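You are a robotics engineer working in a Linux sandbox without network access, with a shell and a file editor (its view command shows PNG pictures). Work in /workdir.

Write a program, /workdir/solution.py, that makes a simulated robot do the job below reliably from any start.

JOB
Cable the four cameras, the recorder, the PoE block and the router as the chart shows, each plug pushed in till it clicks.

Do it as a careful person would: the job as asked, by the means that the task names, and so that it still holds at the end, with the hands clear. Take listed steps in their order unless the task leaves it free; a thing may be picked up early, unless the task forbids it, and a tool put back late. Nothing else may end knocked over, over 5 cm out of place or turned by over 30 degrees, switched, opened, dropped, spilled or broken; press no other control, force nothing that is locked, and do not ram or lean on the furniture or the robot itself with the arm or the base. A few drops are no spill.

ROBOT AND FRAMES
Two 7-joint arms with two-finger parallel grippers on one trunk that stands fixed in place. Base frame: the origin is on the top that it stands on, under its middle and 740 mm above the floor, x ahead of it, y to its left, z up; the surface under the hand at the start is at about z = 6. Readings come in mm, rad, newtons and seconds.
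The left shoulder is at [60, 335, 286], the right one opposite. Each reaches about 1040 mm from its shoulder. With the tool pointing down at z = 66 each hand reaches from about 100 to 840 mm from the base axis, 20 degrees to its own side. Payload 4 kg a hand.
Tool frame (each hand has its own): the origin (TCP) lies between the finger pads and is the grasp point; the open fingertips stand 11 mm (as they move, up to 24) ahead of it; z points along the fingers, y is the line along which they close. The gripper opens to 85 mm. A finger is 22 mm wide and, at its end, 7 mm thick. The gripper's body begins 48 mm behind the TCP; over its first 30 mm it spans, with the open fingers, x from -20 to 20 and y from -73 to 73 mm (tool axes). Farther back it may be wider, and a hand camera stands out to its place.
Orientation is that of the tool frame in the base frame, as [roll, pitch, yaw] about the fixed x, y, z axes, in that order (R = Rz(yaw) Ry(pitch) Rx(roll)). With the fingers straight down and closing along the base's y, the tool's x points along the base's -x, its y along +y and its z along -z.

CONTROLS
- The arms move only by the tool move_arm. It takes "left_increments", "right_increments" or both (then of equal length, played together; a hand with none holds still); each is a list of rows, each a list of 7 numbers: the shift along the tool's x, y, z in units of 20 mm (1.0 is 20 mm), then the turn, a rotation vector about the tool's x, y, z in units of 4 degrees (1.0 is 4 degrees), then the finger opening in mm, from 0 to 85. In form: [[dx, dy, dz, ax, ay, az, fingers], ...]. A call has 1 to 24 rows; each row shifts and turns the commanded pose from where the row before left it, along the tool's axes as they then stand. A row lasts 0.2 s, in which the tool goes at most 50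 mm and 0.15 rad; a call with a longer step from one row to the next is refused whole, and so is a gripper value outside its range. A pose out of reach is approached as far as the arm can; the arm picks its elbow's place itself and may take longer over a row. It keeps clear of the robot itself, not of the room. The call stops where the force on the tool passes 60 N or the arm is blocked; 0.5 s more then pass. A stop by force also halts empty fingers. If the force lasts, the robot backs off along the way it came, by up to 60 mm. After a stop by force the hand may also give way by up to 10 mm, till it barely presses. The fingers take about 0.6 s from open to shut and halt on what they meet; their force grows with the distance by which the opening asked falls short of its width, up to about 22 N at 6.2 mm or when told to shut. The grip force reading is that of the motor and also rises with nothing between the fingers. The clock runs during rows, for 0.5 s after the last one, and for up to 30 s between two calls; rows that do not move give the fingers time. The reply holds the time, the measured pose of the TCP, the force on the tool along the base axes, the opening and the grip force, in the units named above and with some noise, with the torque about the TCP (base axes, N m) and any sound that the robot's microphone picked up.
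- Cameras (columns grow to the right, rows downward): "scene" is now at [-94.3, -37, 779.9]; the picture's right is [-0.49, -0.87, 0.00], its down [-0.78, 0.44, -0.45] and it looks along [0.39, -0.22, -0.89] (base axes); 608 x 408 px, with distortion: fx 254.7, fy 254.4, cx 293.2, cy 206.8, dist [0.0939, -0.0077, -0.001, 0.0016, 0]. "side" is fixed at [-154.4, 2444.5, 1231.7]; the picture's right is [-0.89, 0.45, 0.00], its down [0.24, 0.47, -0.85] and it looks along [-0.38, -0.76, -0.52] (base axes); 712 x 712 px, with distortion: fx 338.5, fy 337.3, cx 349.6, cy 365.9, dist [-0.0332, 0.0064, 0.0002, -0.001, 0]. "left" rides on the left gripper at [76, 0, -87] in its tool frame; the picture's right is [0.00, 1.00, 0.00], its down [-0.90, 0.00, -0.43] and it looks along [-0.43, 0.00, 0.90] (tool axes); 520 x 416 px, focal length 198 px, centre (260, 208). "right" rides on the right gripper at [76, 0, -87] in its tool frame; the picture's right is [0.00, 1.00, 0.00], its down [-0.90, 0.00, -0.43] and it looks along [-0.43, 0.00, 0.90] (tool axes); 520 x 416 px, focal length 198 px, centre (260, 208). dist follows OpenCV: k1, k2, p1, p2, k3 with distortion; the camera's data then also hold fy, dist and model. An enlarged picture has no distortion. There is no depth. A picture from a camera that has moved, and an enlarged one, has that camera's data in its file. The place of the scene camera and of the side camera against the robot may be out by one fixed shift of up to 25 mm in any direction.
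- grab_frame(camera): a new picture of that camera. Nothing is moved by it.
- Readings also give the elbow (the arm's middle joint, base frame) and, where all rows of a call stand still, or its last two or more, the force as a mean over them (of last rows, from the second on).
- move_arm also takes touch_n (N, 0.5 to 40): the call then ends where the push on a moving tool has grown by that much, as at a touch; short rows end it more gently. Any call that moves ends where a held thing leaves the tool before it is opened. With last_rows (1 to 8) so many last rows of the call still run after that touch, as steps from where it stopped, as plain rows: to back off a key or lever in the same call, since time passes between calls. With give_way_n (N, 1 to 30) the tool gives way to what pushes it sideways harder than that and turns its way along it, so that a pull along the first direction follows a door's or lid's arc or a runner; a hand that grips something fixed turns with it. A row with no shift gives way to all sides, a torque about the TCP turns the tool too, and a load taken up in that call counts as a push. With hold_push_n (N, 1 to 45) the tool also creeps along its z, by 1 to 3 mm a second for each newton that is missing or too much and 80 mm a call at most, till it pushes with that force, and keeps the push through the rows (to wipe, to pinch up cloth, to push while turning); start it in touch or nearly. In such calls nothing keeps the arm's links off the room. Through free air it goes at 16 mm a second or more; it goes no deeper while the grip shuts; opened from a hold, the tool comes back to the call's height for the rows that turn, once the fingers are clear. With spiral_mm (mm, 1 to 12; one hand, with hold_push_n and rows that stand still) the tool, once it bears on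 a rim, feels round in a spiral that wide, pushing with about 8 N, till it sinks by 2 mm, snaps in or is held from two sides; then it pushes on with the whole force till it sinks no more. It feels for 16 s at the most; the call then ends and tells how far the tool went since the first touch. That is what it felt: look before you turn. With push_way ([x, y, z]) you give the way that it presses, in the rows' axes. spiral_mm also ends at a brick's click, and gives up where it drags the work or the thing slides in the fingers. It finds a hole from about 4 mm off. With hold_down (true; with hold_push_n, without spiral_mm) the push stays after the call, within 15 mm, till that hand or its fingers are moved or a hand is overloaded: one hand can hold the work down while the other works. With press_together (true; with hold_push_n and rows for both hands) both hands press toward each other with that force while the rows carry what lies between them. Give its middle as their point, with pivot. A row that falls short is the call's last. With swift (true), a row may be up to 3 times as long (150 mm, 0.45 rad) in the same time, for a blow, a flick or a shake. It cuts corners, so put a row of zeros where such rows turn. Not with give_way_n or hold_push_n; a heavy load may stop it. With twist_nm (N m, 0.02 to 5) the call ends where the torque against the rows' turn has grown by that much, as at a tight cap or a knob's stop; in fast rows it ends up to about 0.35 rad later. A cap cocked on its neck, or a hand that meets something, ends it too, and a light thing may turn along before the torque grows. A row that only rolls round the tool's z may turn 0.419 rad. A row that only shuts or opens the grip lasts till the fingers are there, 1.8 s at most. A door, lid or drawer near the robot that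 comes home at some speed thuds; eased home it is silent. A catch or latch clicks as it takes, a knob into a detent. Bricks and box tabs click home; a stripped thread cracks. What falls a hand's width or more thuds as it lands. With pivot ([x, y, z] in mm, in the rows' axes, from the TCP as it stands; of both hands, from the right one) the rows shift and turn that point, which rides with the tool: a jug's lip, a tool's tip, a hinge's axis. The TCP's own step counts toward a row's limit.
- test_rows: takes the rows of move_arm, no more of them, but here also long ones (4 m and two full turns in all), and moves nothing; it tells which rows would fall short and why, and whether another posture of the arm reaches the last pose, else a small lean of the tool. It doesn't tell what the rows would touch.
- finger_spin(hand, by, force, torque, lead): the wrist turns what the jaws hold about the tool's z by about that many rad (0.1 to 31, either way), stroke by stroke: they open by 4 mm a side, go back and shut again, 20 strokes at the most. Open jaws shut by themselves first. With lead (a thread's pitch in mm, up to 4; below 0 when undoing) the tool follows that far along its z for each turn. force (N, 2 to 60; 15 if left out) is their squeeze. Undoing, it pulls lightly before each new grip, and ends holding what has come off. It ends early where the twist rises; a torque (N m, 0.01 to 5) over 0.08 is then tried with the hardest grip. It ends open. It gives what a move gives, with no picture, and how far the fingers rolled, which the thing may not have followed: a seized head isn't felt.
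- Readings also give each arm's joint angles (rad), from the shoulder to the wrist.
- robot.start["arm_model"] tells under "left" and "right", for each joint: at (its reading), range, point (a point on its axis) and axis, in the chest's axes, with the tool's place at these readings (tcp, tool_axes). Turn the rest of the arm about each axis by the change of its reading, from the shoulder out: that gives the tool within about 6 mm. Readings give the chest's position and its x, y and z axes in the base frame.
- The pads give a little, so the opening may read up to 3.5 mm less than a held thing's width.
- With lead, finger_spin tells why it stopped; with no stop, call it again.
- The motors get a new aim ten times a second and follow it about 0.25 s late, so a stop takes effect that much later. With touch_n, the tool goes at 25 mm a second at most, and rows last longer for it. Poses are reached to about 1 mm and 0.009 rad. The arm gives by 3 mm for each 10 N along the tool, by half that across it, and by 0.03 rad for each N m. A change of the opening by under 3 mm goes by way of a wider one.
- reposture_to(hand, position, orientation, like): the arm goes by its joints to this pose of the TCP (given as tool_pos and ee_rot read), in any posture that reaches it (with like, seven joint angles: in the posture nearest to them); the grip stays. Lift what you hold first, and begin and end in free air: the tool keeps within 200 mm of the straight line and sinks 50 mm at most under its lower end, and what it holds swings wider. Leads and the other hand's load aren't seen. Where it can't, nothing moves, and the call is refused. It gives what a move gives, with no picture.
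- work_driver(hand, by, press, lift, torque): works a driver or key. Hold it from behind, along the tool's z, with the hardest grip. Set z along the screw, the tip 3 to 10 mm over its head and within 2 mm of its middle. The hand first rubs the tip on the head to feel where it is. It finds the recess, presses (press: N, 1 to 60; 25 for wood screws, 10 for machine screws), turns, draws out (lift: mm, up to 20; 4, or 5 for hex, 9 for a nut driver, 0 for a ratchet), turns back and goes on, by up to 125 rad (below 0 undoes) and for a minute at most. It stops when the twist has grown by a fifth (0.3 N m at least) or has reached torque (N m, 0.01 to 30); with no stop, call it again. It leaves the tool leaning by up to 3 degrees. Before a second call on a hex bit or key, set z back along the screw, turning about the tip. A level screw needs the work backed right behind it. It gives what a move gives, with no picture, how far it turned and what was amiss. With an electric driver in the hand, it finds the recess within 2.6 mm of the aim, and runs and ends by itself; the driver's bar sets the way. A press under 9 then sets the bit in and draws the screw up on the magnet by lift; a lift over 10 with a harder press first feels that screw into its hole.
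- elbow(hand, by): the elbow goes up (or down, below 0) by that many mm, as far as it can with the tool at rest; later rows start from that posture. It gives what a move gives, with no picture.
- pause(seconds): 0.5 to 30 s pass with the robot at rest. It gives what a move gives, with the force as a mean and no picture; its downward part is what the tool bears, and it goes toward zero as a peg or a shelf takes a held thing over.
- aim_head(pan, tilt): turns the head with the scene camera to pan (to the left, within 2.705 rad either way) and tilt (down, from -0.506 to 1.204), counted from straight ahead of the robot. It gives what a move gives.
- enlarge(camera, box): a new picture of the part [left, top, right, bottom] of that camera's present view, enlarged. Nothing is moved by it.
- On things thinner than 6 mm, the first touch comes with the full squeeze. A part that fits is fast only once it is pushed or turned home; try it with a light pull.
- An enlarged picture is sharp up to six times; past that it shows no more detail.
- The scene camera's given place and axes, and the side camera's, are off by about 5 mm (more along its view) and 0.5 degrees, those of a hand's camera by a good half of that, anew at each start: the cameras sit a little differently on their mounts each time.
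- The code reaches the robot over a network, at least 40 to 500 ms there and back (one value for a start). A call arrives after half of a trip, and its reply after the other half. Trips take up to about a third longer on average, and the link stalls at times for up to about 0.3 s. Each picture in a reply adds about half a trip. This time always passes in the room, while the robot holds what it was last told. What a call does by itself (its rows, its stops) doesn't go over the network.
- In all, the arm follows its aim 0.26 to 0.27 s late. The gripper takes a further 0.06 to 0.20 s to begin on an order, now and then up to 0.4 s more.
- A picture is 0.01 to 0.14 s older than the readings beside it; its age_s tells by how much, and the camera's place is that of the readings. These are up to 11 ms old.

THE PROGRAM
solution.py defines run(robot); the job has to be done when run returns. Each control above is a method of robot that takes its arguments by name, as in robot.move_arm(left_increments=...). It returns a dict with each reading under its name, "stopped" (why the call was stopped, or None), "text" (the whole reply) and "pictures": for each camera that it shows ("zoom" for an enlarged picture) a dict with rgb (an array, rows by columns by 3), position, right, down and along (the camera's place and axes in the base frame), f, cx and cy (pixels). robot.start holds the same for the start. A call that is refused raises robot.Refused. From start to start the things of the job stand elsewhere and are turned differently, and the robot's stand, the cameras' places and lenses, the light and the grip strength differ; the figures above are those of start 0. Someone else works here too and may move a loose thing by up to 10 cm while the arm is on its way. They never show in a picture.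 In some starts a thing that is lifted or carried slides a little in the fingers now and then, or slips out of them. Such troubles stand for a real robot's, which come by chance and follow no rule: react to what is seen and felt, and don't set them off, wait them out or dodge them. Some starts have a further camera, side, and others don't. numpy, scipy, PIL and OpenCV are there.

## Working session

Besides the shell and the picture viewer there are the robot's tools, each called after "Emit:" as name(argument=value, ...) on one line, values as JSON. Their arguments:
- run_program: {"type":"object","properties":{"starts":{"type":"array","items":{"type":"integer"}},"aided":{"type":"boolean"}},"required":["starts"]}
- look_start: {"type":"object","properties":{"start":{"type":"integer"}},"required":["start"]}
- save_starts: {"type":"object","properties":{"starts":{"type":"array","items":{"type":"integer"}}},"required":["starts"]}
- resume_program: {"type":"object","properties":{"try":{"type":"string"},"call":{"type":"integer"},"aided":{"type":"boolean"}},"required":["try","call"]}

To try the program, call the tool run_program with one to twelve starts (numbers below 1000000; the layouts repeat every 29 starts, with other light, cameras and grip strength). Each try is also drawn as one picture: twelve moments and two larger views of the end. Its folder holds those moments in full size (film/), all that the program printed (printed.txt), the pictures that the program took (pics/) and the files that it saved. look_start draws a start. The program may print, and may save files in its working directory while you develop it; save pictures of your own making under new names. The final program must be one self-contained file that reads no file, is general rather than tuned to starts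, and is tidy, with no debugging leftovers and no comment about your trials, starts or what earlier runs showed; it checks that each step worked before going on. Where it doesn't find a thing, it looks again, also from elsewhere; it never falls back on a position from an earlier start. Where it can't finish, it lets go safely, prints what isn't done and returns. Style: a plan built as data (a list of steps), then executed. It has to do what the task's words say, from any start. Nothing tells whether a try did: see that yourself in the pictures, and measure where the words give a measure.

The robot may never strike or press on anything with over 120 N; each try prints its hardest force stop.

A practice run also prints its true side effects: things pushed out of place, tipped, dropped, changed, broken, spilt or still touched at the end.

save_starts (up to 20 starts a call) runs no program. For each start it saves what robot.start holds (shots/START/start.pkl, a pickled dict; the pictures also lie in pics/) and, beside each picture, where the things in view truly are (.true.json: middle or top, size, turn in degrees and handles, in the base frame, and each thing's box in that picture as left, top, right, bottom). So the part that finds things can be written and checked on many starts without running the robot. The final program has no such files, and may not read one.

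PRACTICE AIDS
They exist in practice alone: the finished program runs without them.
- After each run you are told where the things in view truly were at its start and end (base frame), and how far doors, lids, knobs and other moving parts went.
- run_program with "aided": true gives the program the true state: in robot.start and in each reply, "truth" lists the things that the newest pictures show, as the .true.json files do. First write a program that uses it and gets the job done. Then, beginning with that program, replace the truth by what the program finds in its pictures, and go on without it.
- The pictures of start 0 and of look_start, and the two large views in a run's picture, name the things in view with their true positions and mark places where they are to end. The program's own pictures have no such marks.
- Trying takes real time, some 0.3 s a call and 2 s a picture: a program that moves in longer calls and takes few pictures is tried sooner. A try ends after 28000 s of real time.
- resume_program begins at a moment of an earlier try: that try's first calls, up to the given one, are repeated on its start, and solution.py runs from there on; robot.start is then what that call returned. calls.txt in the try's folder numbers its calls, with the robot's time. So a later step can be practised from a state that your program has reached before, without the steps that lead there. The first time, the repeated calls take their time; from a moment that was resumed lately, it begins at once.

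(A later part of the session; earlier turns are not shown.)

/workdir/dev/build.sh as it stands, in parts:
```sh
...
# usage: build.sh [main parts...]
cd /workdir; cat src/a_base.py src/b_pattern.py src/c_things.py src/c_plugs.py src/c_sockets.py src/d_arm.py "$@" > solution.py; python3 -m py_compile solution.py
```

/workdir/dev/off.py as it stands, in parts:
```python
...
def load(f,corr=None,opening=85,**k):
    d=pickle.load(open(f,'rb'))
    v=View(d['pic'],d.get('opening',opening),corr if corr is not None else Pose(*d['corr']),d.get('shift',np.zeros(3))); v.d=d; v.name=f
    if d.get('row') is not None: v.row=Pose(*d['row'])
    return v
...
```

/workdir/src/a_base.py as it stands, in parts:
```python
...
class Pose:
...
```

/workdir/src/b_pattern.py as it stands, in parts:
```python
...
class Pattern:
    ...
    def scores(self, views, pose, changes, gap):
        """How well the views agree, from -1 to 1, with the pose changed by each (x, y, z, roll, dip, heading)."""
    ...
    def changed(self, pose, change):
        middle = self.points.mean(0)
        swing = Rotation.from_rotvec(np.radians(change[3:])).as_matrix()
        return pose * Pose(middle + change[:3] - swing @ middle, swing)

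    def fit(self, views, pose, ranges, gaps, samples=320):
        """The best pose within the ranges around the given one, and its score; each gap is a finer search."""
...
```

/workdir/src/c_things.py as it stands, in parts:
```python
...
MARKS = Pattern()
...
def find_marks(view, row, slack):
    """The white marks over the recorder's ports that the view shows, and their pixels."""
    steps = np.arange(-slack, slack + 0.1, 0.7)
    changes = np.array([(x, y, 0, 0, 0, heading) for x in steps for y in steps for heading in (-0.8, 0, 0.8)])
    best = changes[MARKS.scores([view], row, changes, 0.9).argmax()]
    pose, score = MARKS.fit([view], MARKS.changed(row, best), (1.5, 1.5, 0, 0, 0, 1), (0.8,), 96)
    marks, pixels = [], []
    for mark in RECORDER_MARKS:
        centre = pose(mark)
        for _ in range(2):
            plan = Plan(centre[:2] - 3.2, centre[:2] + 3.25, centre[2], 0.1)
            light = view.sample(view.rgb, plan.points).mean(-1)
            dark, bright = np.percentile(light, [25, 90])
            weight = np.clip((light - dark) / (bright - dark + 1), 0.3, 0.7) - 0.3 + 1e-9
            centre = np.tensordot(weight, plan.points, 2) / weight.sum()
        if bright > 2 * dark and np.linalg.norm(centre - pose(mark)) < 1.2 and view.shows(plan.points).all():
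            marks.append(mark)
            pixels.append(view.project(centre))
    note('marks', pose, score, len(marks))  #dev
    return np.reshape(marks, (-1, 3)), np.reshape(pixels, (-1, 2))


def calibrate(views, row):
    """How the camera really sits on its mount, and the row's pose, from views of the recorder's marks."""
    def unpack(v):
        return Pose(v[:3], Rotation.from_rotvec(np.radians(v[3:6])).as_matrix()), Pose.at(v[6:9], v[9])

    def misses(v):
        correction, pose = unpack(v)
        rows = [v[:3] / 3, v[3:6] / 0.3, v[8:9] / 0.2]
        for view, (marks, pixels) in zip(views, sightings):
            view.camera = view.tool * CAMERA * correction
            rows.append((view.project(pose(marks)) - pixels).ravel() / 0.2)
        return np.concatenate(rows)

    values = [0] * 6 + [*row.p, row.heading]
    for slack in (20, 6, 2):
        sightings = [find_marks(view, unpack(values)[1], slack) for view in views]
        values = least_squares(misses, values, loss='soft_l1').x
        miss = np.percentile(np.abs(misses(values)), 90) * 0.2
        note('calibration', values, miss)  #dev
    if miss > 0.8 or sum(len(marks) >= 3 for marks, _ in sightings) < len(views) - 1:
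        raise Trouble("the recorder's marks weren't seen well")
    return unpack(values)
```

```bash
cd /workdir; sed -n 281,520p src/g_job.py
```

```text
            worth = np.minimum(clear, 28) - np.linalg.norm(points - goal.p, axis=1) / 20 + 4 * part
            spots += [(value, facing.moved(*point)) for value, point in zip(worth, points)]
        chosen = []
        for _, spot in sorted(spots, key=lambda entry: -entry[0]):
            if all(np.linalg.norm(spot.p - other.p) + abs(wrapped(spot.heading - other.heading)) > 50 for other in chosen):
                chosen.append(spot)
                yield spot
                if len(chosen) == 25:
                    return

    # ------------------------------------------------------------ the ports of the devices

    def plug_in(self, colour, name):
        arm = self.fetch(colour, name)

        def sight():
            port = arm.row * Pose(PORTS[name])
            arm.move(tip_to(arm, Port(port), -10))
            seen, score = OPENING.fit([see_held(arm, colour)], port, (0, 2.5, 2.5, 0, 0, 0), (1.0, 0.6))
            note('opening', port.inverse() * seen, score)  #dev
            return Port(seen if score > 0.4 else port)

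        push_in(arm, sight)
        self.seated.add(name)
        let_go(arm)

    # ------------------------------------------------------------ the loose sockets

    def find_socket(self, name):
        """A view of the socket, its pose, and the other socket's if that shows."""
        arm = self.cell.left
        for x, y, heading in ((95, 90, 0), (60, 130, -25), (60, 60, 25)):
            arm.travel(arm.pose.at_height(max(arm.pose.p[2], 190)), hand_at(self.row([x, y, 190]), heading), opening=85)
            view = arm.look(self.row([80, 90, 20]), 300)
            keep(view, 'sockets')  #dev
            sockets = find_sockets(view, self.row)
            if SOCKETS[name] in sockets:
                return view, sockets.pop(SOCKETS[name]), next(iter(sockets.values()), None)
        raise Trouble(f'the socket of {name} was not found')

    def socket_places(self, name, other):
        """The places to hold a socket at, those clear of the other socket and its plug first."""
        ys = (70, 87, 102)[::1 if SOCKETS[name] == 'C' else -1]
        places = [self.row * Pose((SOCKET_PLACE[0], y, SOCKET_AXIS)) for y in ys]
        if other is not None:
            behind = -45 if self.seated & set(SOCKETS) else 0
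            taken, own = other(grid((behind, 60), (0, 1))), grid((-20, 30), (0, 1))
            places.sort(key=lambda place: -min(30, np.linalg.norm(place(own)[:, None] - taken, axis=2).min()))
        return places

    def take_socket(self, name):
        """Grips a socket, not too hard, and lifts it; gives the places to take it to."""
        arm = self.cell.left
        view, socket, other = self.find_socket(name)
        places = self.socket_places(name, other)
        way = [socket.moved(z=45), socket, socket.moved(z=35), places[0].moved(z=30), places[0]]
        routes = {lean: [*(pose * socket_hold(lean) for pose in way), places[0] * socket_hold(HOLDER_LEAN + 6)]
                  for lean in (10, 0, 20, 28)}
        lean = next((lean for lean, route in routes.items() if arm.can(route)), 10)
        arm.travel(routes[lean][0].at_height(150), routes[lean][0], then=routes[lean][1:], opening=34)
        views = [view, arm.look(socket(LABEL), 90)]
        keep(views[1], 'socket')  #dev
        socket, score = SOCKET.fit(views, socket, (6, 4, 8, 15, 15, 10), (1.5, 0.8))
        note('socket near', self.row.inverse() * socket, score, 'lean', lean)  #dev
        if score < 0.4:
            raise Trouble(f'the socket of {name} is no longer where it was seen')
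        socket = socket.level().at_height(socket.p[2] if socket.p[2] > SOCKET_AXIS + 2 else SOCKET_AXIS)
        take(arm, socket, Grip(socket_hold(lean), 32, 21, 3), shut=17.5)
        arm.load = Pose(arm.load.p * (1, 0, 1), socket_hold(lean).R.T)
        self.carry(arm, [socket.moved(z=35)])
        return places

    def draw_forward(self, arm, place):
        """Draws the held socket over the place, giving its cable slack where that catches."""
        for _ in range(3):
            if arm.nudge(place.moved(z=30) * arm.load.inverse(), force=7):
                return
            arm.nudge(arm.pose.moved(x=35, z=10), force=10)
        raise Trouble("the socket's cable is caught")

    def hold_socket(self, name):
        """Holds a socket on the bench, facing forward, with the hand leaning out of the plug's way."""
        arm = self.cell.left
        for place in self.take_socket(name):
            self.draw_forward(arm, place)
            height = put_down(arm, SOCKET_AXIS)
            note('landed', self.row.inverse() * arm.pose * arm.load, arm.reading('contact_force'))  #dev
            if height < SOCKET_AXIS + 3:
                break
            arm.nudge(arm.aim.moved(z=25), force=8)
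        else:
            raise Trouble(f'the socket of {name} found no flat place')
        socket = arm.aim * arm.load
        leans = np.linspace(lean_of(arm.load), HOLDER_LEAN, 7)[1:]
        if not arm.nudge(*(socket * socket_hold(lean) for lean in leans), force=12, mm=12):
            raise Trouble(f'the hand could not lean over the socket of {name}')
        note('leant', arm.reading('contact_force'))  #dev
        if EXP: return socket  #dev
        arm.nudge(arm.aim.moved(z=-7), force=4.5, mm=1)
        note('pressed', socket.inverse() * arm.pose * socket_hold(HOLDER_LEAN).inverse(), arm.reading('contact_force'))  #dev
        arm.load = arm.pose.inverse() * socket.at_height(SOCKET_AXIS)
        arm.grip(0)
        self.see_socket(arm)

    def see_socket(self, holder):
        """Measures how the socket lies in the holder's fingers; gives the view."""
        expected = (holder.pose * holder.load).level().at_height(SOCKET_AXIS)
        view = holder.look(expected([-5, 0, 5]), 85)
        keep(view, 'holder', load=(holder.load.p, holder.load.R))  #dev
        socket, score = SOCKET.fit([view], expected, (9, 2, 0, 0, 0, 4), (1.5, 0.7))
        socket, share = SOCKET.refine([view], socket, socket, (3, 3, 0.01, 0.01, 0.01, 2))
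        front = (socket.inverse() * holder.pose)([11, 0, fingertips(21)])[0]
        note('socket held', expected.inverse() * socket, score, share, 'front', front)  #dev
        if score < 0.4 or front < -2.5 or not 18.5 < holder.reading('opening') < 23.5:
            raise Trouble('the socket does not sit well in the fingers')
        holder.load = holder.pose.inverse() * socket
        return view

    def sight_socket(self, arm, holder, colour):
        """The socket's port by the plug hand's readings: the holder sees how far it is, the plug hand how high."""
        arm.move(tip_to(arm, Port(holder.pose * holder.load), -9))
        behind, above = see_held(arm, colour), self.see_socket(holder)
        plug, latch = arm.pose * arm.load, with_latch(Pattern(), 1.0)
        seen, score = latch.fit([above], plug, (6, 4, 0, 0, 0, 0), (1.2, 0.6))
        seen, share = latch.refine([above], seen, seen, (3, 3, 0.01, 0.01, 0.01, 0.5))
        note('plug from holder', plug.inverse() * seen, score, share)  #dev
        port = (holder.pose * holder.load).moved(*(plug(TIP * X) - seen(TIP * X)) * (score > 0.3))
        seen, score = NOTCH.fit([behind], port.moved(z=2), (0, 2, 5, 0, 0, 0), (0.8, 0.5))
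        note('notch', port.inverse() * seen, score)  #dev
        return Port(seen if score > 0.45 else port, holder)

    def join(self, colour, name):
        """Pushes a plug into a loose socket that the other hand holds."""
        arm, holder = self.fetch(colour, name), self.cell.left
        for tries_left in (2, 1, 0):
            try:
                self.hold_socket(name)
                break
            except Trouble as trouble:
                note('TROUBLE', trouble)  #dev
                if not tries_left:
                    raise
                self.free(holder)
        socket = holder.pose * holder.load
        self.carry(arm, [socket.ahead(-TIP - 45, 0, 30), socket.ahead(-TIP - 10)])

        push_in(arm, lambda: self.sight_socket(arm, holder, colour))
        self.seated.add(name)
        let_go(holder)
        holder.move(holder.aim.moved(z=100))
        if not set(SOCKETS) <= self.seated:
            aside = (52 if self.row.inverse()(socket.p)[1] < 90 else 125) - self.row.inverse()(socket.p)[1]
            arm.nudge(arm.aim.moved(z=12), arm.aim.moved(x=4, y=aside, z=12), force=7)
            put_down(arm, SOCKET_AXIS)
        let_go(arm)

    # ------------------------------------------------------------ getting clear

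    def free(self, arm):
        """Puts down what a hand holds, a plug well before the ports, and lifts the hand clear."""
        if arm.load is not None:
            ahead = self.row.inverse()(arm.pose(arm.load.p))[0] + 60
            if arm.reading('opening') < 17 and ahead > 1:
                arm.nudge(arm.pose.moved(x=-ahead), force=6)
            put_down(arm, 5.5)
        if arm.pose.p[2] < 70 or arm.load is not None:
            let_go(arm)

    def recover(self):
        for arm in (self.cell.right, self.cell.left):
            self.free(arm)

    # ------------------------------------------------------------ the plan

    def see_leads(self):
        """How each lead lies, from the view that shows it best."""
        leads, ranks = {}, {}
        for y in TILES:
            scene = self.survey(y)
            for colour in CHART:
                boots = [plug(BOOT * X) for score, plug in scene.plugs(colour)[:2] if score > PLAIN]
                if boots:
                    boots = self.row.inverse()(boots)
                    rank = len(boots), -abs(boots[:, 1].mean() - y)
                    if rank > ranks.get(colour, (0, 0)):
                        ranks[colour], self.last_seen[colour] = rank, boots[:, 1].mean()
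                        leads[colour] = Lead(boots, self.row.inverse()(scene.lead(colour)), scene.lying_on(colour))
        return leads

    def make_plan(self):
        """The steps: the leads in the order that hinders least, and of each first the end that moves away from the other."""
        leads = self.see_leads()
        cost = {(a, b): hindrance(a, leads[a], b, leads[b]) for a, b in itertools.permutations(leads, 2)}
        cost['red', 'orange'] = 100   # camera C's cable may lie on camera B's
        note('costs', {k: round(float(v), 1) for k, v in cost.items() if v > 0.2}, self.last_seen)  #dev
        order = min(itertools.permutations(('orange', 'white', 'red', 'black', 'pink', 'purple')),
                    key=lambda order: sum(cost.get(pair, 0) for pair in itertools.combinations(order, 2)))
        steps = []
        for colour in order:
            leftwards = np.mean([place_of(port)[1] for port in CHART[colour]]) > self.last_seen.get(colour, 0)
            steps += [Step(colour, port) for port in CHART[colour][::1 if leftwards else -1]]
        return steps

    def execute(self, step):
        for _ in range(2):
            if step.port in self.seated:
                return
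            note('STEP', *step, 'call', getattr(self.cell, 'n', 0))  #dev
            try:
                (self.join if step.port in SOCKETS else self.plug_in)(*step)
                self.last_seen[step.colour] += -110 if step.port == CHART[step.colour][0] else 110
            except Trouble as trouble:
                note('TROUBLE', trouble)  #dev
                self.recover()


def run(robot):
    job = Job(robot)
    steps = [Step(colour, port) for colour, ports in CHART.items() for port in ports]
    try:
        job.learn()
        job.cell.right.travel(job.cell.right.pose.at_height(200), hand_at(job.row([0, -330, 200]), 0, 25)); keep(job.cell.right.look(job.row([240, -290, 200]), 600), 'chart')  #dev
        steps = job.make_plan()
        note('PLAN', steps)  #dev
        for _, ends in itertools.groupby(steps * 1, key=lambda step: step.colour):
            for step in list(ends) * 2:
                job.execute(step)
        for y in TILES: job.survey(y)  #dev
    except Trouble as trouble:
        print(trouble)
    for arm in (job.cell.left, job.cell.right):
        try:
            job.free(arm)
            arm.park()
        except Trouble as trouble:
            print(trouble)
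    missing = [f'{step.colour} to {step.port}' for step in steps if step.port not in job.seated]
    print('not done: ' + ', '.join(missing) if missing else 'all plugs are in')
```

```bash
cd /workdir; cat dev/off.py dev/pm.py dev/lg.sh dev/sv.py; ls runs/022_start14 runs/022_start4; cat runs/022_start14/log.txt | head -60
```

```text
import sys,pickle,glob,json,os
sys.path.insert(0,'/workdir')
import numpy as np
np.set_printoptions(precision=2,suppress=True,linewidth=170)
src=''.join(open(f'/workdir/src/{p}.py').read() for p in os.environ.get('PARTS','a_base b_pattern c_things c_plugs c_sockets d_arm').split())
exec(compile(src,'parts','exec'))
def note(*a): 
    if VERB[0]: print(*a)
VERB=[False]
def load(f,corr=None,opening=85,**k):
    d=pickle.load(open(f,'rb'))
    v=View(d['pic'],d.get('opening',opening),corr if corr is not None else Pose(*d['corr']),d.get('shift',np.zeros(3))); v.d=d; v.name=f
    if d.get('row') is not None: v.row=Pose(*d['row'])
    return v
from PIL import Image, ImageDraw
def cal_run(r,h,row):
    vs=[load(f'/workdir/runs/{r}/{h}_cal{i}.pkl',Pose()) for i in range(4)]
    px=[find_marks(v,row) for v in vs]
    def un(x): return Pose(x[:3],Rotation.from_rotvec(np.radians(x[3:6])).as_matrix()),Pose.at([*x[6:8],x[9]],x[8])
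    def mis(x):
        c,P=un(x); out=[x[:3]/3,x[3:6]/.3,x[9:]/1.5]
        for v,p in zip(vs,px):
            v.camera=v.given*c; out.append((v.project(P(RECORDER_MARKS))-p).ravel()/.15)
        return np.concatenate(out)
    return un(least_squares(mis,[0]*6+[*row.p[:2],0,0]).x)
def patch(v,frame,o,ex,ey,w,h,res,step=5,label=''):
    """ortho patch; o = local point at top-left, ex/ey unit local directions"""
    i,j=np.meshgrid(np.arange(int(w/res)),np.arange(int(h/res)))
    o,ex,ey=map(lambda a:np.array(a,float),(o,ex,ey))
    P=frame(o+i[...,None]*res*ex+j[...,None]*res*ey)
    I=Image.fromarray(v.sample(v.rgb,P)); d=ImageDraw.Draw(I)
    for t in np.arange(-1000,1000,1.0):
        u=(t-o@np.abs(ex))*ex.sum()/res
        if 0<=u<I.width:
            d.line([u,0,u,3 if t%step else 8],fill=(255,0,0))
            if t%step==0: d.text((u+2,8),'%g'%t,fill=(255,0,0))
        u=(t-o@np.abs(ey))*ey.sum()/res
        if 0<=u<I.height:
            d.line([0,u,3 if t%step else 8,u],fill=(255,0,0))
            if t%step==0: d.text((10,u-5),'%g'%t,fill=(255,0,0))
    d.text((30,I.height-12),label,fill=(0,255,0))
    return np.array(I)
def sheet(ims,cols,out='/workdir/v/a.png'):
    h=max(i.shape[0] for i in ims); w=max(i.shape[1] for i in ims)
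    W=np.zeros((h*((len(ims)+cols-1)//cols),w*cols,3),np.uint8)
    for j,i in enumerate(ims): W[j//cols*h:j//cols*h+i.shape[0],j%cols*w:j%cols*w+i.shape[1]]=i
    Image.fromarray(W).save(out); print(W.shape)
exec(compile(open('/workdir/src/e_scene.py').read(),'scene','exec'))
PAL={'white':(255,255,255),'black':(0,255,0),'red':(255,0,0),'orange':(255,160,0),'pink':(255,150,220),'purple':(120,0,255)}
def draw(sc,scale=1,label=''):
    im=sc.view.sample(sc.view.rgb,sc.plan.points); m=np.full_like(im,70); m[~sc.open]=30
    for c,k in sc.masks.items(): m[k]=PAL[c]
    o=np.hstack([im[::-1,::-1],m[::-1,::-1]]); I=Image.fromarray(cv2.resize(o,None,fx=scale,fy=scale,interpolation=cv2.INTER_AREA)); ImageDraw.Draw(I).text((2,2),label,fill=(255,255,0)); return np.array(I)
def whole(files,scale=1.0,label=''):
    vs=[load(f) for f in files]; row=vs[0].row
    pl=Plan(row.p[:2]+(-330,-650),row.p[:2]+(90,330),5,1/scale); out=np.zeros(pl.points.shape,np.uint8); best=np.full(pl.points.shape[:2],1e9)
    for v in vs:
        d=np.abs(pl.points[...,1]-v.camera.p[1])+1e6*~v.shows(pl.points); k=(d<best)&(d<1e6); out[k]=v.sample(v.rgb,pl.points)[k]; best[k]=d[k]
    I=Image.fromarray(out[::-1,::-1]); ImageDraw.Draw(I).text((2,2),label,fill=(255,255,0)); return np.array(I)
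import sys,pickle,os
from PIL import Image, ImageDraw
# usage: pm.py out cols scale pkl...
out,cols,sc=sys.argv[1],int(sys.argv[2]),float(sys.argv[3])
ims=[]
for f in sys.argv[4:]:
    d=pickle.load(open(f,'rb'))
    i=Image.fromarray(d['pic']['rgb']).rotate(180); i=i.resize((int(i.width*sc),int(i.height*sc)),Image.LANCZOS)
    ImageDraw.Draw(i).text((3,3),f.split('/')[-2].split('_')[-1]+' '+os.path.basename(f)[:-4],fill=(255,255,0)); ims.append(i)
w=max(i.width for i in ims);h=max(i.height for i in ims)
W=Image.new('RGB',(w*cols,h*((len(ims)+cols-1)//cols)))
for j,i in enumerate(ims): W.paste(i,((j%cols)*w,(j//cols)*h))
W.save(out); print(W.size)
#!/bin/bash
# usage: lg.sh run from to [extra exclude]
awk -v a=$2 -v b=$3 '$1>=a && $1<=b' runs/$1/log.txt | grep -v "travel\|marks\|calibration\|stopped\|letter\|costs\|PLAN\|harder\|opening${4:+\\|$4}" | sed 's/np.float64//g; s/ -0.0 0.0>/>/g; s/ 5.1 |/ |/g' | cut -c1-140
exec(open('/workdir/dev/off.py').read())
# usage: sv.py cols scale pkl...   (survey or above pictures with masks)
ims=[]
for f in sys.argv[3:]:
    v=load(f)
    if 'survey' in f: m=v.tool.p-(45,0,290); sc=Scene(v,v.row,m[:2]-(190,250),m[:2]+(190,250),1.0)
    else: m=Pose(*v.d['guess'])([-20,0,0]); sc=Scene(v,v.row,m[:2]-85,m[:2]+85,0.5)
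    ims.append(draw(sc,float(sys.argv[2]),f[5:]))
sheet(ims,int(sys.argv[1]))
runs/022_start14:
001_left_cal.pkl
002_left_cal.pkl
003_left_cal.pkl
004_left_cal.pkl
005_left_cal.pkl
006_left_cal.pkl
007_left_cal.pkl
008_left_cal.pkl
009_left_cal.pkl
010_left_cal.pkl
011_left_cal.pkl
012_left_cal.pkl
013_left_cal.pkl
014_left_cal.pkl
015_left_cal.pkl
calls.txt
film
film.png
log.txt
pics
printed.txt
solution.py

runs/022_start4:
001_left_cal.pkl
002_left_cal.pkl
003_left_cal.pkl
004_left_cal.pkl
005_left_cal.pkl
006_right_cal.pkl
007_right_cal.pkl
008_right_cal.pkl
009_right_cal.pkl
010_right_cal.pkl
011_right_cal.pkl
012_right_cal.pkl
013_right_cal.pkl
014_right_cal.pkl
015_right_cal.pkl
016_right_cal.pkl
017_right_cal.pkl
018_right_cal.pkl
019_right_cal.pkl
020_right_cal.pkl
021_sockets.pkl
022_near.pkl
023_up15.pkl
024_up35.pkl
025_up55.pkl
026_fw2.pkl
027_fw4.pkl
028_fw6.pkl
029_fw8.pkl
030_fw10.pkl
031_down.pkl
032_leant.pkl
033_pushed.pkl
034_still.pkl
035_plus1.pkl
calls.txt
film
film.png
log.txt
pics
printed.txt
solution.py
   0.0 row <411.5 53.0 0.0 | -0.1 -0.0 0.0>
   0.0    travel right <370.0 -330.0 380.0 | 180.0 -0.0 180.0> margin 39.98
   5.1    travel left <454.9 53.0 220.0 | 180.0 -0.0 180.0> margin 39.99
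   7.3    travel left <454.9 53.0 151.2 | 180.0 -0.0 180.0> margin 40.0
   8.8 #1 left_cal
   8.8    travel left <434.9 -27.0 116.2 | 135.0 -0.0 180.0> margin 40.0
  12.0 #2 left_cal
  12.0    travel left <424.9 -27.0 136.2 | 180.0 14.0 180.0> margin 39.99
  15.2 #3 left_cal
  15.2    travel left <434.9 -27.0 116.2 | -135.0 -0.0 180.0> margin 40.0
  18.3 #4 left_cal
  18.3    travel left <454.9 -107.0 151.2 | 180.0 -0.0 180.0> margin 40.0
  21.5 #5 left_cal
  21.5 marks <423.1 48.7 0.0 | 0.3 -0.0 0.0> 0.55 3
  21.5 marks <419.5 50.7 0.0 | 0.8 -0.0 0.0> 0.52 3
  21.5 marks <421.7 46.8 0.0 | 0.7 -0.0 0.0> 0.52 3
  21.5 marks <425.2 45.0 0.0 | 0.4 -0.0 0.0> 0.5 3
  21.5 marks <423.2 42.8 0.0 | 0.2 -0.0 0.0> 0.52 3
  21.5 calibration [0.92, 10.01, -0.96, 1.95, 0.78, 0.14, 424.74, 51.04, 0.04, 0.26] 3.32
  21.5 marks <425.7 51.9 0.0 | 0.3 -0.0 0.0> 0.56 2
  21.5 marks <426.4 50.3 0.0 | -0.3 -0.0 0.0> 0.56 4
  21.5 marks <426.3 50.3 0.0 | 0.2 -0.0 0.0> 0.57 2
  21.5 marks <425.4 49.6 0.0 | 0.8 -0.0 0.0> 0.48 2
  21.5 marks <425.8 48.0 0.0 | 0.2 -0.0 0.0> 0.45 0
  21.5 calibration [0.68, 10.58, -2.9, 2.08, 0.8, -0.14, 424.67, 50.69, 0.06, 0.32] 1.96
  21.5 marks <425.4 50.7 0.1 | 0.6 -0.0 0.0> 0.51 2
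  21.5 marks <425.5 49.9 0.1 | 0.3 -0.0 0.0> 0.6 3
  21.5 marks <425.6 48.9 0.1 | 0.5 -0.0 0.0> 0.51 0
  21.5 marks <425.3 49.1 0.1 | 0.9 -0.0 0.0> 0.47 1
  21.5 marks <425.1 51.3 0.1 | -0.2 -0.0 0.0> 0.51 4
  21.5 calibration [3.83, 3.03, -6.23, -0.17, -0.04, 0.09, 425.1, 51.74, -0.02, -0.21] 0.46
  21.5 TROUBLE the recorder's marks weren't seen well
  21.5    travel left <450.0 150.0 350.0 | 180.0 -0.0 180.0> margin 39.91
  31.3    travel right <450.0 -250.0 350.0 | 180.0 -0.0 180.0> margin 39.98
  33.2 row <410.8 54.3 0.0 | 0.2 -0.0 0.0>
  33.2    travel right <370.0 -330.0 380.0 | 180.0 -0.0 180.0> margin 39.98
  38.7    travel left <454.5 54.3 220.0 | 180.0 -0.0 180.0> margin 39.99
  41.2    travel left <454.5 54.3 151.2 | 180.0 -0.0 180.0> margin 40.0
  42.7 #6 left_cal
  42.7    travel left <434.5 -25.7 116.2 | 135.0 -0.0 180.0> margin 40.0
  45.9 #7 left_cal
  45.9    travel left <424.5 -25.7 136.2 | 180.0 14.0 180.0> margin 39.99
  49.1 #8 left_cal
  49.1    travel left <434.5 -25.7 116.2 | -135.0 -0.0 180.0> margin 40.0
  52.3 #9 left_cal
  52.3    travel left <454.5 -105.7 151.2 | 180.0 -0.0 180.0> margin 40.0
  55.6 #10 left_cal
  55.6 marks <423.2 49.2 0.0 | 0.3 -0.0 0.0> 0.54 3
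  55.6 marks <419.6 50.9 0.0 | 0.8 -0.0 0.0> 0.5 3
  55.6 marks <422.6 46.4 0.0 | 0.3 -0.0 0.0> 0.49 2
  55.6 marks <425.6 45.2 0.0 | 0.3 -0.0 0.0> 0.49 3
  55.6 marks <423.6 43.2 0.0 | 0.1 -0.0 0.0> 0.52 3
  55.6 calibration [1.67, 12.02, -0.8, 2.47, 0.56, 0.05, 424.99, 50.86, 0.37, 0.27] 5.31
  55.6 marks <425.8 52.3 0.4 | 0.4 -0.0 0.0> 0.54 2
  55.6 marks <426.9 50.5 0.4 | -0.6 -0.0 0.0> 0.52 3
  55.6 marks <426.7 49.8 0.4 | 0.1 -0.0 0.0> 0.52 2
  55.6 marks <425.6 50.1 0.4 | 0.9 -0.0 0.0> 0.45 2
  55.6 marks <426.0 48.4 0.4 | 0.1 -0.0 0.0> 0.46 0
  55.6 calibration [0.34, 14.71, -4.51, 3.32, 0.94, -0.51, 423.86, 51.02, -0.04, 0.91] 1.81
  55.6 marks <424.5 49.1 -0.0 | 1.0 -0.0 0.0> 0.47 0
```

```bash
cd /workdir; python3 dev/pm.py v/a.png 3 1 runs/022_start14/00[1-3]_left_cal.pkl runs/022_start4/00[1-2]_left_cal.pkl runs/022_start4/006_right_cal.pkl; grep -n "marks\|calibration" runs/022_start4/log.txt | head -60 | cut -c1-120
```

```text
(1560, 832)
14:  16.4 marks <418.4 3.7 0.0 | -0.0 -0.0 0.0> 0.86 5
15:  16.4 marks <417.5 1.6 0.0 | 0.3 -0.0 0.0> 0.84 5
16:  16.4 marks <418.1 3.4 0.0 | -0.0 -0.0 0.0> 0.86 5
17:  16.4 marks <417.4 4.6 0.0 | -0.4 -0.0 0.0> 0.74 5
18:  16.4 marks <417.9 2.9 0.0 | -0.1 -0.0 0.0> 0.85 5
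19:  16.4 calibration [-0.72, -1.58, -1.51, 0.24, -0.01, 0.21, 415.71, 2.85, -0.52, -0.26] 0.29
20:  16.4 marks <415.7 2.9 -0.5 | -0.2 -0.0 0.0> 0.87 5
21:  16.4 marks <415.5 2.9 -0.5 | 0.0 -0.0 0.0> 0.85 5
22:  16.4 marks <415.8 2.8 -0.5 | -0.3 -0.0 0.0> 0.86 5
23:  16.4 marks <416.4 2.5 -0.5 | -0.6 -0.0 0.0> 0.77 5
24:  16.4 marks <415.8 2.9 -0.5 | -0.3 -0.0 0.0> 0.86 5
25:  16.4 calibration [-0.72, -1.58, -1.51, 0.24, -0.01, 0.21, 415.71, 2.85, -0.52, -0.26] 0.29
26:  16.4 marks <415.8 2.9 -0.5 | -0.3 -0.0 0.0> 0.87 5
27:  16.4 marks <415.5 2.9 -0.5 | -0.0 -0.0 0.0> 0.85 5
28:  16.4 marks <415.7 2.9 -0.5 | -0.2 -0.0 0.0> 0.86 5
29:  16.4 marks <416.5 2.5 -0.5 | -0.7 -0.0 0.0> 0.77 5
30:  16.4 marks <415.8 2.8 -0.5 | -0.3 -0.0 0.0> 0.86 5
31:  16.4 calibration [-0.72, -1.58, -1.51, 0.24, -0.01, 0.21, 415.71, 2.85, -0.52, -0.26] 0.29
45:  51.5 marks <413.7 4.0 -0.5 | -0.0 -0.0 0.0> 0.64 3
46:  51.5 marks <416.2 6.0 -0.5 | 0.1 -0.0 0.0> 0.57 2
47:  51.5 marks <413.7 6.4 -0.5 | 0.0 -0.0 0.0> 0.57 3
48:  51.5 marks <422.5 3.2 -0.5 | 0.5 -0.0 0.0> 0.54 1
49:  51.5 marks <413.2 7.9 -0.5 | 0.4 -0.0 0.0> 0.56 3
50:  51.5 calibration [3.87, -27.42, 8.04, -7.91, -0.1, 0.05, 417.71, 9.11, -9.04, 0.03] 2.3
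51:  51.5 marks <417.8 9.2 -9.0 | -0.0 -0.0 0.0> 0.87 5
52:  51.5 marks <416.9 7.9 -9.0 | 1.5 -0.0 0.0> 0.57 3
53:  51.5 marks <417.8 9.4 -9.0 | -0.1 -0.0 0.0> 0.85 5
54:  51.5 marks <417.8 7.3 -9.0 | 0.6 -0.0 0.0> 0.37 2
55:  51.5 marks <417.7 9.1 -9.0 | -0.0 -0.0 0.0> 0.86 5
56:  51.5 calibration [3.44, -23.35, 7.39, -6.79, -0.23, 0.03, 417.52, 8.16, -7.93, -0.01] 2.49
57:  51.5 marks <417.5 8.2 -7.9 | -0.0 -0.0 0.0> 0.87 5
58:  51.5 marks <416.7 7.2 -7.9 | 1.4 -0.0 0.0> 0.61 3
59:  51.5 marks <417.6 8.5 -7.9 | -0.1 -0.0 0.0> 0.85 5
60:  51.5 marks <416.7 6.9 -7.9 | 1.6 -0.0 0.0> 0.33 2
61:  51.5 marks <417.5 8.2 -7.9 | 0.0 -0.0 0.0> 0.86 5
62:  51.5 calibration [3.4, -23.18, 7.37, -6.74, -0.23, 0.03, 417.5, 8.12, -7.87, -0.01] 2.48
63:  51.5 TROUBLE the recorder's marks weren't seen well
79:  79.8 marks <413.7 4.4 -0.5 | 0.0 -0.0 0.0> 0.64 3
80:  79.8 marks <416.4 5.6 -0.5 | -0.0 -0.0 0.0> 0.55 3
81:  79.8 marks <413.9 6.3 -0.5 | -0.1 -0.0 0.0> 0.55 3
82:  79.8 marks <422.6 3.2 -0.5 | 0.6 -0.0 0.0> 0.54 2
83:  79.8 marks <413.6 8.0 -0.5 | 0.2 -0.0 0.0> 0.55 3
84:  79.8 calibration [5.7, -32.49, 9.86, -9.18, -0.24, 0.04, 418.48, 10.49, -11.75, -0.12] 5.96
85:  79.8 marks <418.4 10.5 -11.8 | -0.1 -0.0 0.0> 0.87 5
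86:  79.8 marks <418.1 10.0 -11.8 | -0.6 -0.0 0.0> 0.44 2
87:  79.8 marks <418.3 10.7 -11.8 | -0.1 -0.0 0.0> 0.82 5
88:  79.8 marks <418.9 9.0 -11.8 | -1.1 -0.0 0.0> 0.37 2
89:  79.8 marks <418.4 10.4 -11.8 | -0.1 -0.0 0.0> 0.86 5
90:  79.8 calibration [3.7, -23.46, 7.96, -6.68, -0.22, 0.02, 417.6, 8.56, -8.71, -0.07] 2.32
91:  79.8 marks <417.5 8.6 -8.7 | -0.0 -0.0 0.0> 0.87 5
92:  79.8 marks <417.0 7.5 -8.7 | 1.3 -0.0 0.0> 0.59 3
93:  79.8 marks <417.6 8.7 -8.7 | -0.1 -0.0 0.0> 0.84 5
94:  79.8 marks <418.7 7.0 -8.7 | 0.6 -0.0 0.0> 0.35 2
95:  79.8 marks <417.7 8.5 -8.7 | -0.1 -0.0 0.0> 0.86 5
96:  79.8 calibration [3.55, -23.19, 7.94, -6.62, -0.22, 0.02, 417.61, 8.43, -8.63, -0.06] 2.55
97:  79.8 TROUBLE the recorder's marks weren't seen well
113: 106.2 marks <413.6 4.4 -0.5 | 0.1 -0.0 0.0> 0.63 4
114: 106.2 marks <416.0 5.4 -0.5 | 0.2 -0.0 0.0> 0.54 3
115: 106.2 marks <413.8 6.4 -0.5 | -0.1 -0.0 0.0> 0.57 3
116: 106.2 marks <422.6 3.4 -0.5 | 0.6 -0.0 0.0> 0.54 1
```

View /workdir/v/a.png

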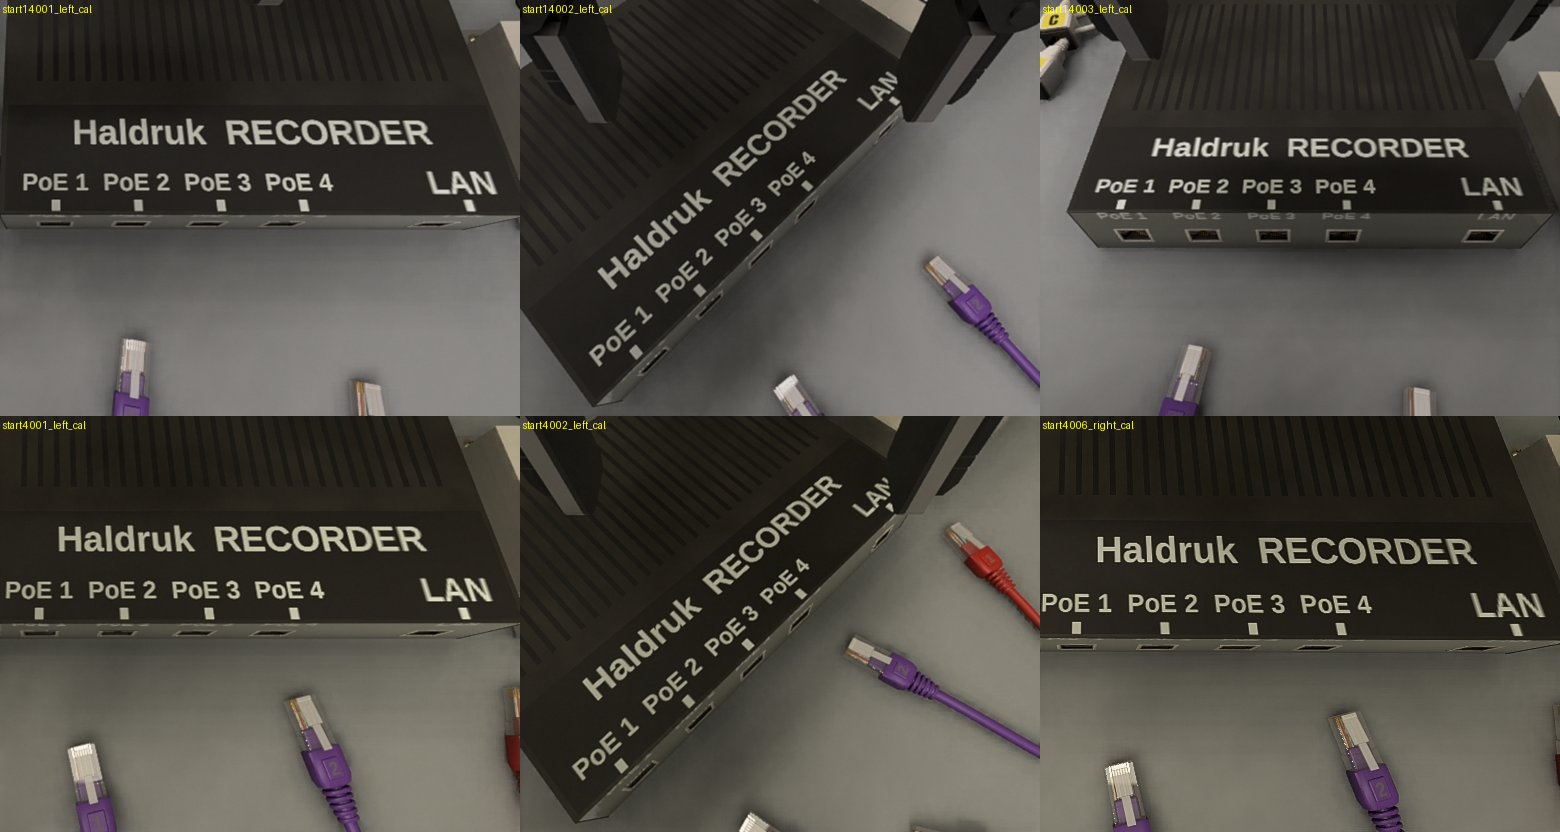

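```bash
cd /workdir; python3 - <<'E'
import re
s=open('src/c_things.py').read()
old=s[s.index('    steps = np.arange(-slack, slack + 0.1, 0.7)'):s.index('    marks, pixels = [], []')]
new='''    steps = np.linspace(-slack, slack, 41)
    changes = np.array([(x, y, z, 0, 0, 0) for x in steps for y in steps for z in steps[5:36:2]])
    best = changes[np.argsort(-MARKS.scores([view], row, changes, 1.2))[:4]]
    pose, score = max((MARKS.fit([view], MARKS.changed(row, change), (2, 2, 2, 0, 0, 1.5), (1.0, 0.8), 96) for change in best),
                      key=lambda entry: entry[1])
'''
s=s.replace(old,new)
s=s.replace("rows = [v[:3] / 3, v[3:6] / 0.3, v[8:9] / 0.2]","rows = [v[:3] / (3, 3, 5), v[3:6] / 0.3, v[8:9] / 0.2]")
s=s.replace("for slack in (20, 6, 2):","for slack in (22, 3):")
s=s.replace("if bright > 2 * dark and np.linalg.norm","if score > 0.6 and bright > 2 * dark and np.linalg.norm")
open('src/c_things.py','w').write(s)
E
cat > dev/t_cal.py <<'E'
exec(open('/workdir/dev/off.py').read())
import time
for d in sorted(glob.glob('/workdir/runs/0[12][0-9]_start*')):
    fs=sorted(glob.glob(d+'/*_cal.pkl'))
    if not fs or int(d.split('/')[-1][:3])<19: continue
    for i in range(0,min(len(fs),10),5):
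        vs=[load(f,Pose()) for f in fs[i:i+5]]
        if len(vs)<5: continue
        sc=[]
        def note(*a):
            if a[0]=='marks': sc.append((round(float(a[2]),2),a[3]))
            else: sc.append(round(float(a[2]),2))
        t=time.time()
        try: c,r=calibrate(vs,vs[0].row); print(d[-11:],fs[i][-13:-8],c,r,sc[:6],sc[-1],round(time.time()-t,1))
        except Trouble as e: print(d[-11:],'FAIL',sc)
E
python3 dev/t_cal.py | sed 's/ -0.0 0.0>/>/; s/[(), ]\+/ /g'
```

```text
/019_start0 _left <2.0 0.5 -1.0 | 0.4 0.1 0.0> <414.6 52.0 -0.1 | 0.1> [ 0.86 5 0.86 4 0.86 5 0.79 5 0.85 5 0.46] 0.43 22.4
/019_start0 right <-3.7 -1.9 -0.4 | 0.1 0.1 -0.1> <414.4 53.3 0.1 | 0.1> [ 0.87 5 0.83 5 0.88 5 0.86 4 0.86 5 0.43] 0.29 20.7
019_start13 _left <-2.1 2.0 -3.4 | 0.2> <364.9 104.0 -0.2 | 0.1 -0.0 0.0> [ 0.87 5 0.87 5 0.87 5 0.69 4 0.86 5 0.25] 0.25 21.7
019_start13 right <0.9 -0.6 -1.2 | -0.1 0.1 0.2> <364.5 103.2 0.8 | -0.0 0.0 0.0> [ 0.87 5 0.86 5 0.87 5 0.75 4 0.86 5 0.27] 0.27 22.6
/019_start2 _left <-0.5 0.7 0.0 | -0.1 -0.0 -0.3> <416.1 52.6 -0.1 | -0.1 0.0 0.0> [ 0.87 5 0.8 5 0.87 5 0.77 5 0.86 5 0.6] 0.6 22.5
/019_start2 right <-0.4 -2.3 -4.6 | -0.0 -0.3 0.1> <414.6 53.6 0.4 | -0.1 0.0 0.0> [ 0.86 5 0.83 5 0.86 5 0.8 5 0.85 5 0.34] 0.34 22.8
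/019_start4 _left <-0.9 -1.7 -2.4 | -0.0 0.0 0.1> <415.5 1.9 0.0 | -0.0 0.0 0.0> [ 0.87 5 0.85 5 0.86 5 0.77 5 0.86 5 0.27] 0.27 23.2
/019_start4 right <-2.3 1.6 3.0 | 0.1 -0.2 0.1> <415.1 3.0 1.4 | -0.1 0.0 0.0> [ 0.87 5 0.77 4 0.87 5 0.8 4 0.86 5 0.46] 0.46 22.9
/019_start6 _left <-1.0 1.0 -0.3 | 0.1 0.0 0.1> <365.0 -47.7 -0.1 | -0.1 0.0 0.0> [ 0.86 5 0.85 5 0.85 5 0.64 4 0.85 5 0.29] 0.29 22.7
/019_start6 right <1.1 1.2 2.3 | -0.2 0.0 -0.3> <364.5 -46.8 0.6 | -0.0 0.0 0.0> [ 0.85 5 0.72 4 0.85 5 0.74 5 0.85 5 0.22] 0.22 22.5
/019_start9 _left <-0.8 2.2 2.1 | 0.3 -0.2 0.1> <413.8 153.2 -0.0 | -0.1 0.0 0.0> [ 0.87 5 0.85 5 0.87 5 0.85 4 0.86 5 0.3] 0.31 22.1
/019_start9 right <2.7 0.7 3.7 | -0.2 -0.1 0.1> <415.2 153.2 0.9 | -0.1 0.0 0.0> [ 0.87 5 0.84 4 0.86 5 0.74 4 0.86 5 0.26] 0.28 21.5
/021_start0 _left <2.0 0.5 -1.0 | 0.4 0.2 0.1> <414.5 52.1 -0.0 | 0.0> [ 0.86 5 0.86 4 0.86 5 0.79 5 0.85 5 0.46] 0.4 21.7
/021_start0 right <-3.3 -2.1 -1.4 | 0.2 -0.1 -0.3> <414.7 53.3 0.7 | -0.1 0.0 0.0> [ 0.87 5 0.85 5 0.88 5 0.86 4 0.86 5 0.31] 0.26 16.4
/021_start4 _left <-1.3 -2.4 -1.2 | 0.0 0.2 0.0> <415.6 2.0 -1.0 | 0.0> [ 0.87 5 0.86 5 0.86 5 0.79 5 0.86 5 0.55] 0.55 15.0
/021_start4 right <-2.1 -0.2 3.5 | -0.1 -0.2 -0.5> <415.0 3.1 0.9 | 0.1> [ 0.87 5 0.75 4 0.87 5 0.78 4 0.86 5 0.42] 0.45 15.1
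/021_start6 _left <-1.2 1.7 -0.1 | -0.1 0.1 0.4> <364.8 -47.8 -0.0 | 0.1> [ 0.86 5 0.85 5 0.85 5 0.77 5 0.85 5 0.42] 0.42 13.9
/021_start6 right <1.0 1.0 2.8 | -0.2 0.1 -0.4> <364.5 -46.8 0.1 | 0.1> [ 0.85 5 0.69 4 0.85 5 0.69 4 0.85 5 0.23] 0.22 12.9
022_start13 _left <-2.2 2.5 -3.4 | 0.2 -0.0 0.2> <364.9 104.0 -0.2 | 0.1> [ 0.87 5 0.87 5 0.87 5 0.69 4 0.86 5 0.21] 0.21 13.7
022_start13 right <0.8 -1.6 -1.4 | -0.1 0.0 -0.1> <364.2 102.8 0.3 | -0.0 0.0 0.0> [ 0.87 5 0.86 5 0.87 5 0.76 5 0.86 5 0.61] 0.61 14.2
022_start14 _left <3.3 3.6 -6.9 | 0.0 0.2 -0.1> <416.3 52.5 -0.2 | -0.0 0.0 0.0> [ 0.86 5 0.85 5 0.86 5 0.76 5 0.85 5 0.28] 0.28 14.8
022_start14 _left <3.8 3.8 -7.0 | -0.1 0.0 -0.0> <415.0 53.1 0.3 | -0.0 0.0 0.0> [ 0.86 5 0.85 4 0.86 5 0.73 4 0.85 5 0.3] 0.31 15.0
022_start17 _left <1.1 -0.2 1.2 | 0.0 -0.2 -0.2> <363.7 2.0 0.3 | -0.1 0.0 0.0> [ 0.86 5 0.86 5 0.87 5 0.86 5 0.86 5 0.29] 0.29 15.9
022_start17 right <-2.1 -2.7 1.0 | 0.2 -0.3 -0.2> <364.4 3.4 0.6 | 0.0> [ 0.87 5 0.83 5 0.87 5 0.85 4 0.86 5 0.22] 0.21 15.6
022_start19 _left <-2.0 3.5 0.8 | 0.2 -0.0 -0.1> <415.1 152.4 -0.3 | 0.0> [ 0.85 5 0.81 5 0.84 5 0.83 4 0.84 5 0.27] 0.3 15.1
022_start19 right <1.3 -0.5 3.1 | 0.1 -0.1 0.0> <414.4 153.2 0.2 | -0.0 0.0 0.0> [ 0.87 5 0.83 4 0.87 5 0.78 5 0.86 5 0.32] 0.33 17.9
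022_start23 _left <0.8 1.3 -1.2 | 0.2 -0.1 0.0> <415.3 151.8 0.2 | -0.0 0.0 0.0> [ 0.87 5 0.86 5 0.87 5 0.76 5 0.86 5 0.48] 0.34 18.7
022_start23 right <0.1 2.4 6.1 | -0.3 0.3 0.4> <414.9 153.1 0.3 | 0.1> [ 0.86 5 0.78 4 0.86 5 0.84 4 0.85 5 0.33] 0.32 18.0
/022_start4 _left <-0.7 -1.6 -1.5 | 0.2 -0.0 0.2> <415.9 2.0 -1.0 | -0.3 0.0 0.0> [ 0.87 5 0.86 5 0.86 5 0.8 5 0.86 5 0.3] 0.29 16.7
/022_start4 right <-2.3 1.4 4.4 | 0.1 -0.2 0.2> <415.0 3.0 0.1 | -0.1 0.0 0.0> [ 0.87 5 0.75 4 0.87 5 0.77 4 0.86 5 0.27] 0.29 16.2
```

```bash
cd /workdir; python3 - <<'E'
s=open('src/c_things.py').read()
s=s.replace('''    steps = np.linspace(-slack, slack, 41)
    changes = np.array([(x, y, z, 0, 0, 0) for x in steps for y in steps for z in steps[5:36:2]])''','''    steps = np.arange(-slack, slack + 0.1, 1.1)
    changes = np.array([(x, y, z, 0, 0, 0) for x in steps for y in steps for z in 0.7 * steps[::3]])''')
s=s.replace("changes, 1.2))[:4]]","changes, 1.2))[:3]]").replace("if miss > 0.8","if miss > 1.2").replace("for slack in (22, 3)","for slack in (22, 3.3)")
open('src/c_things.py','w').write(s)
E
ls runs/019_start2/11[6-9]* runs/019_start9/11[1-8]* runs/019_start6/15[7-9]* runs/019_start6/160*; python3 dev/sv.py 2 0.75 runs/019_start2/117_survey.pkl runs/019_start9/111_survey.pkl runs/019_start6/157_survey.pkl runs/019_start9/114*
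```

```text
runs/019_start2/116_held_red.pkl
runs/019_start2/117_survey.pkl
runs/019_start2/118_survey.pkl
runs/019_start2/119_survey.pkl
runs/019_start6/157_survey.pkl
runs/019_start6/158_survey.pkl
runs/019_start6/159_survey.pkl
runs/019_start6/160_survey.pkl
runs/019_start9/111_survey.pkl
runs/019_start9/112_survey.pkl
runs/019_start9/113_survey.pkl
runs/019_start9/114_survey.pkl
runs/019_start9/115_survey.pkl
runs/019_start9/116_survey.pkl
runs/019_start9/117_survey.pkl
runs/019_start9/118_survey.pkl
(570, 1500, 3)
```

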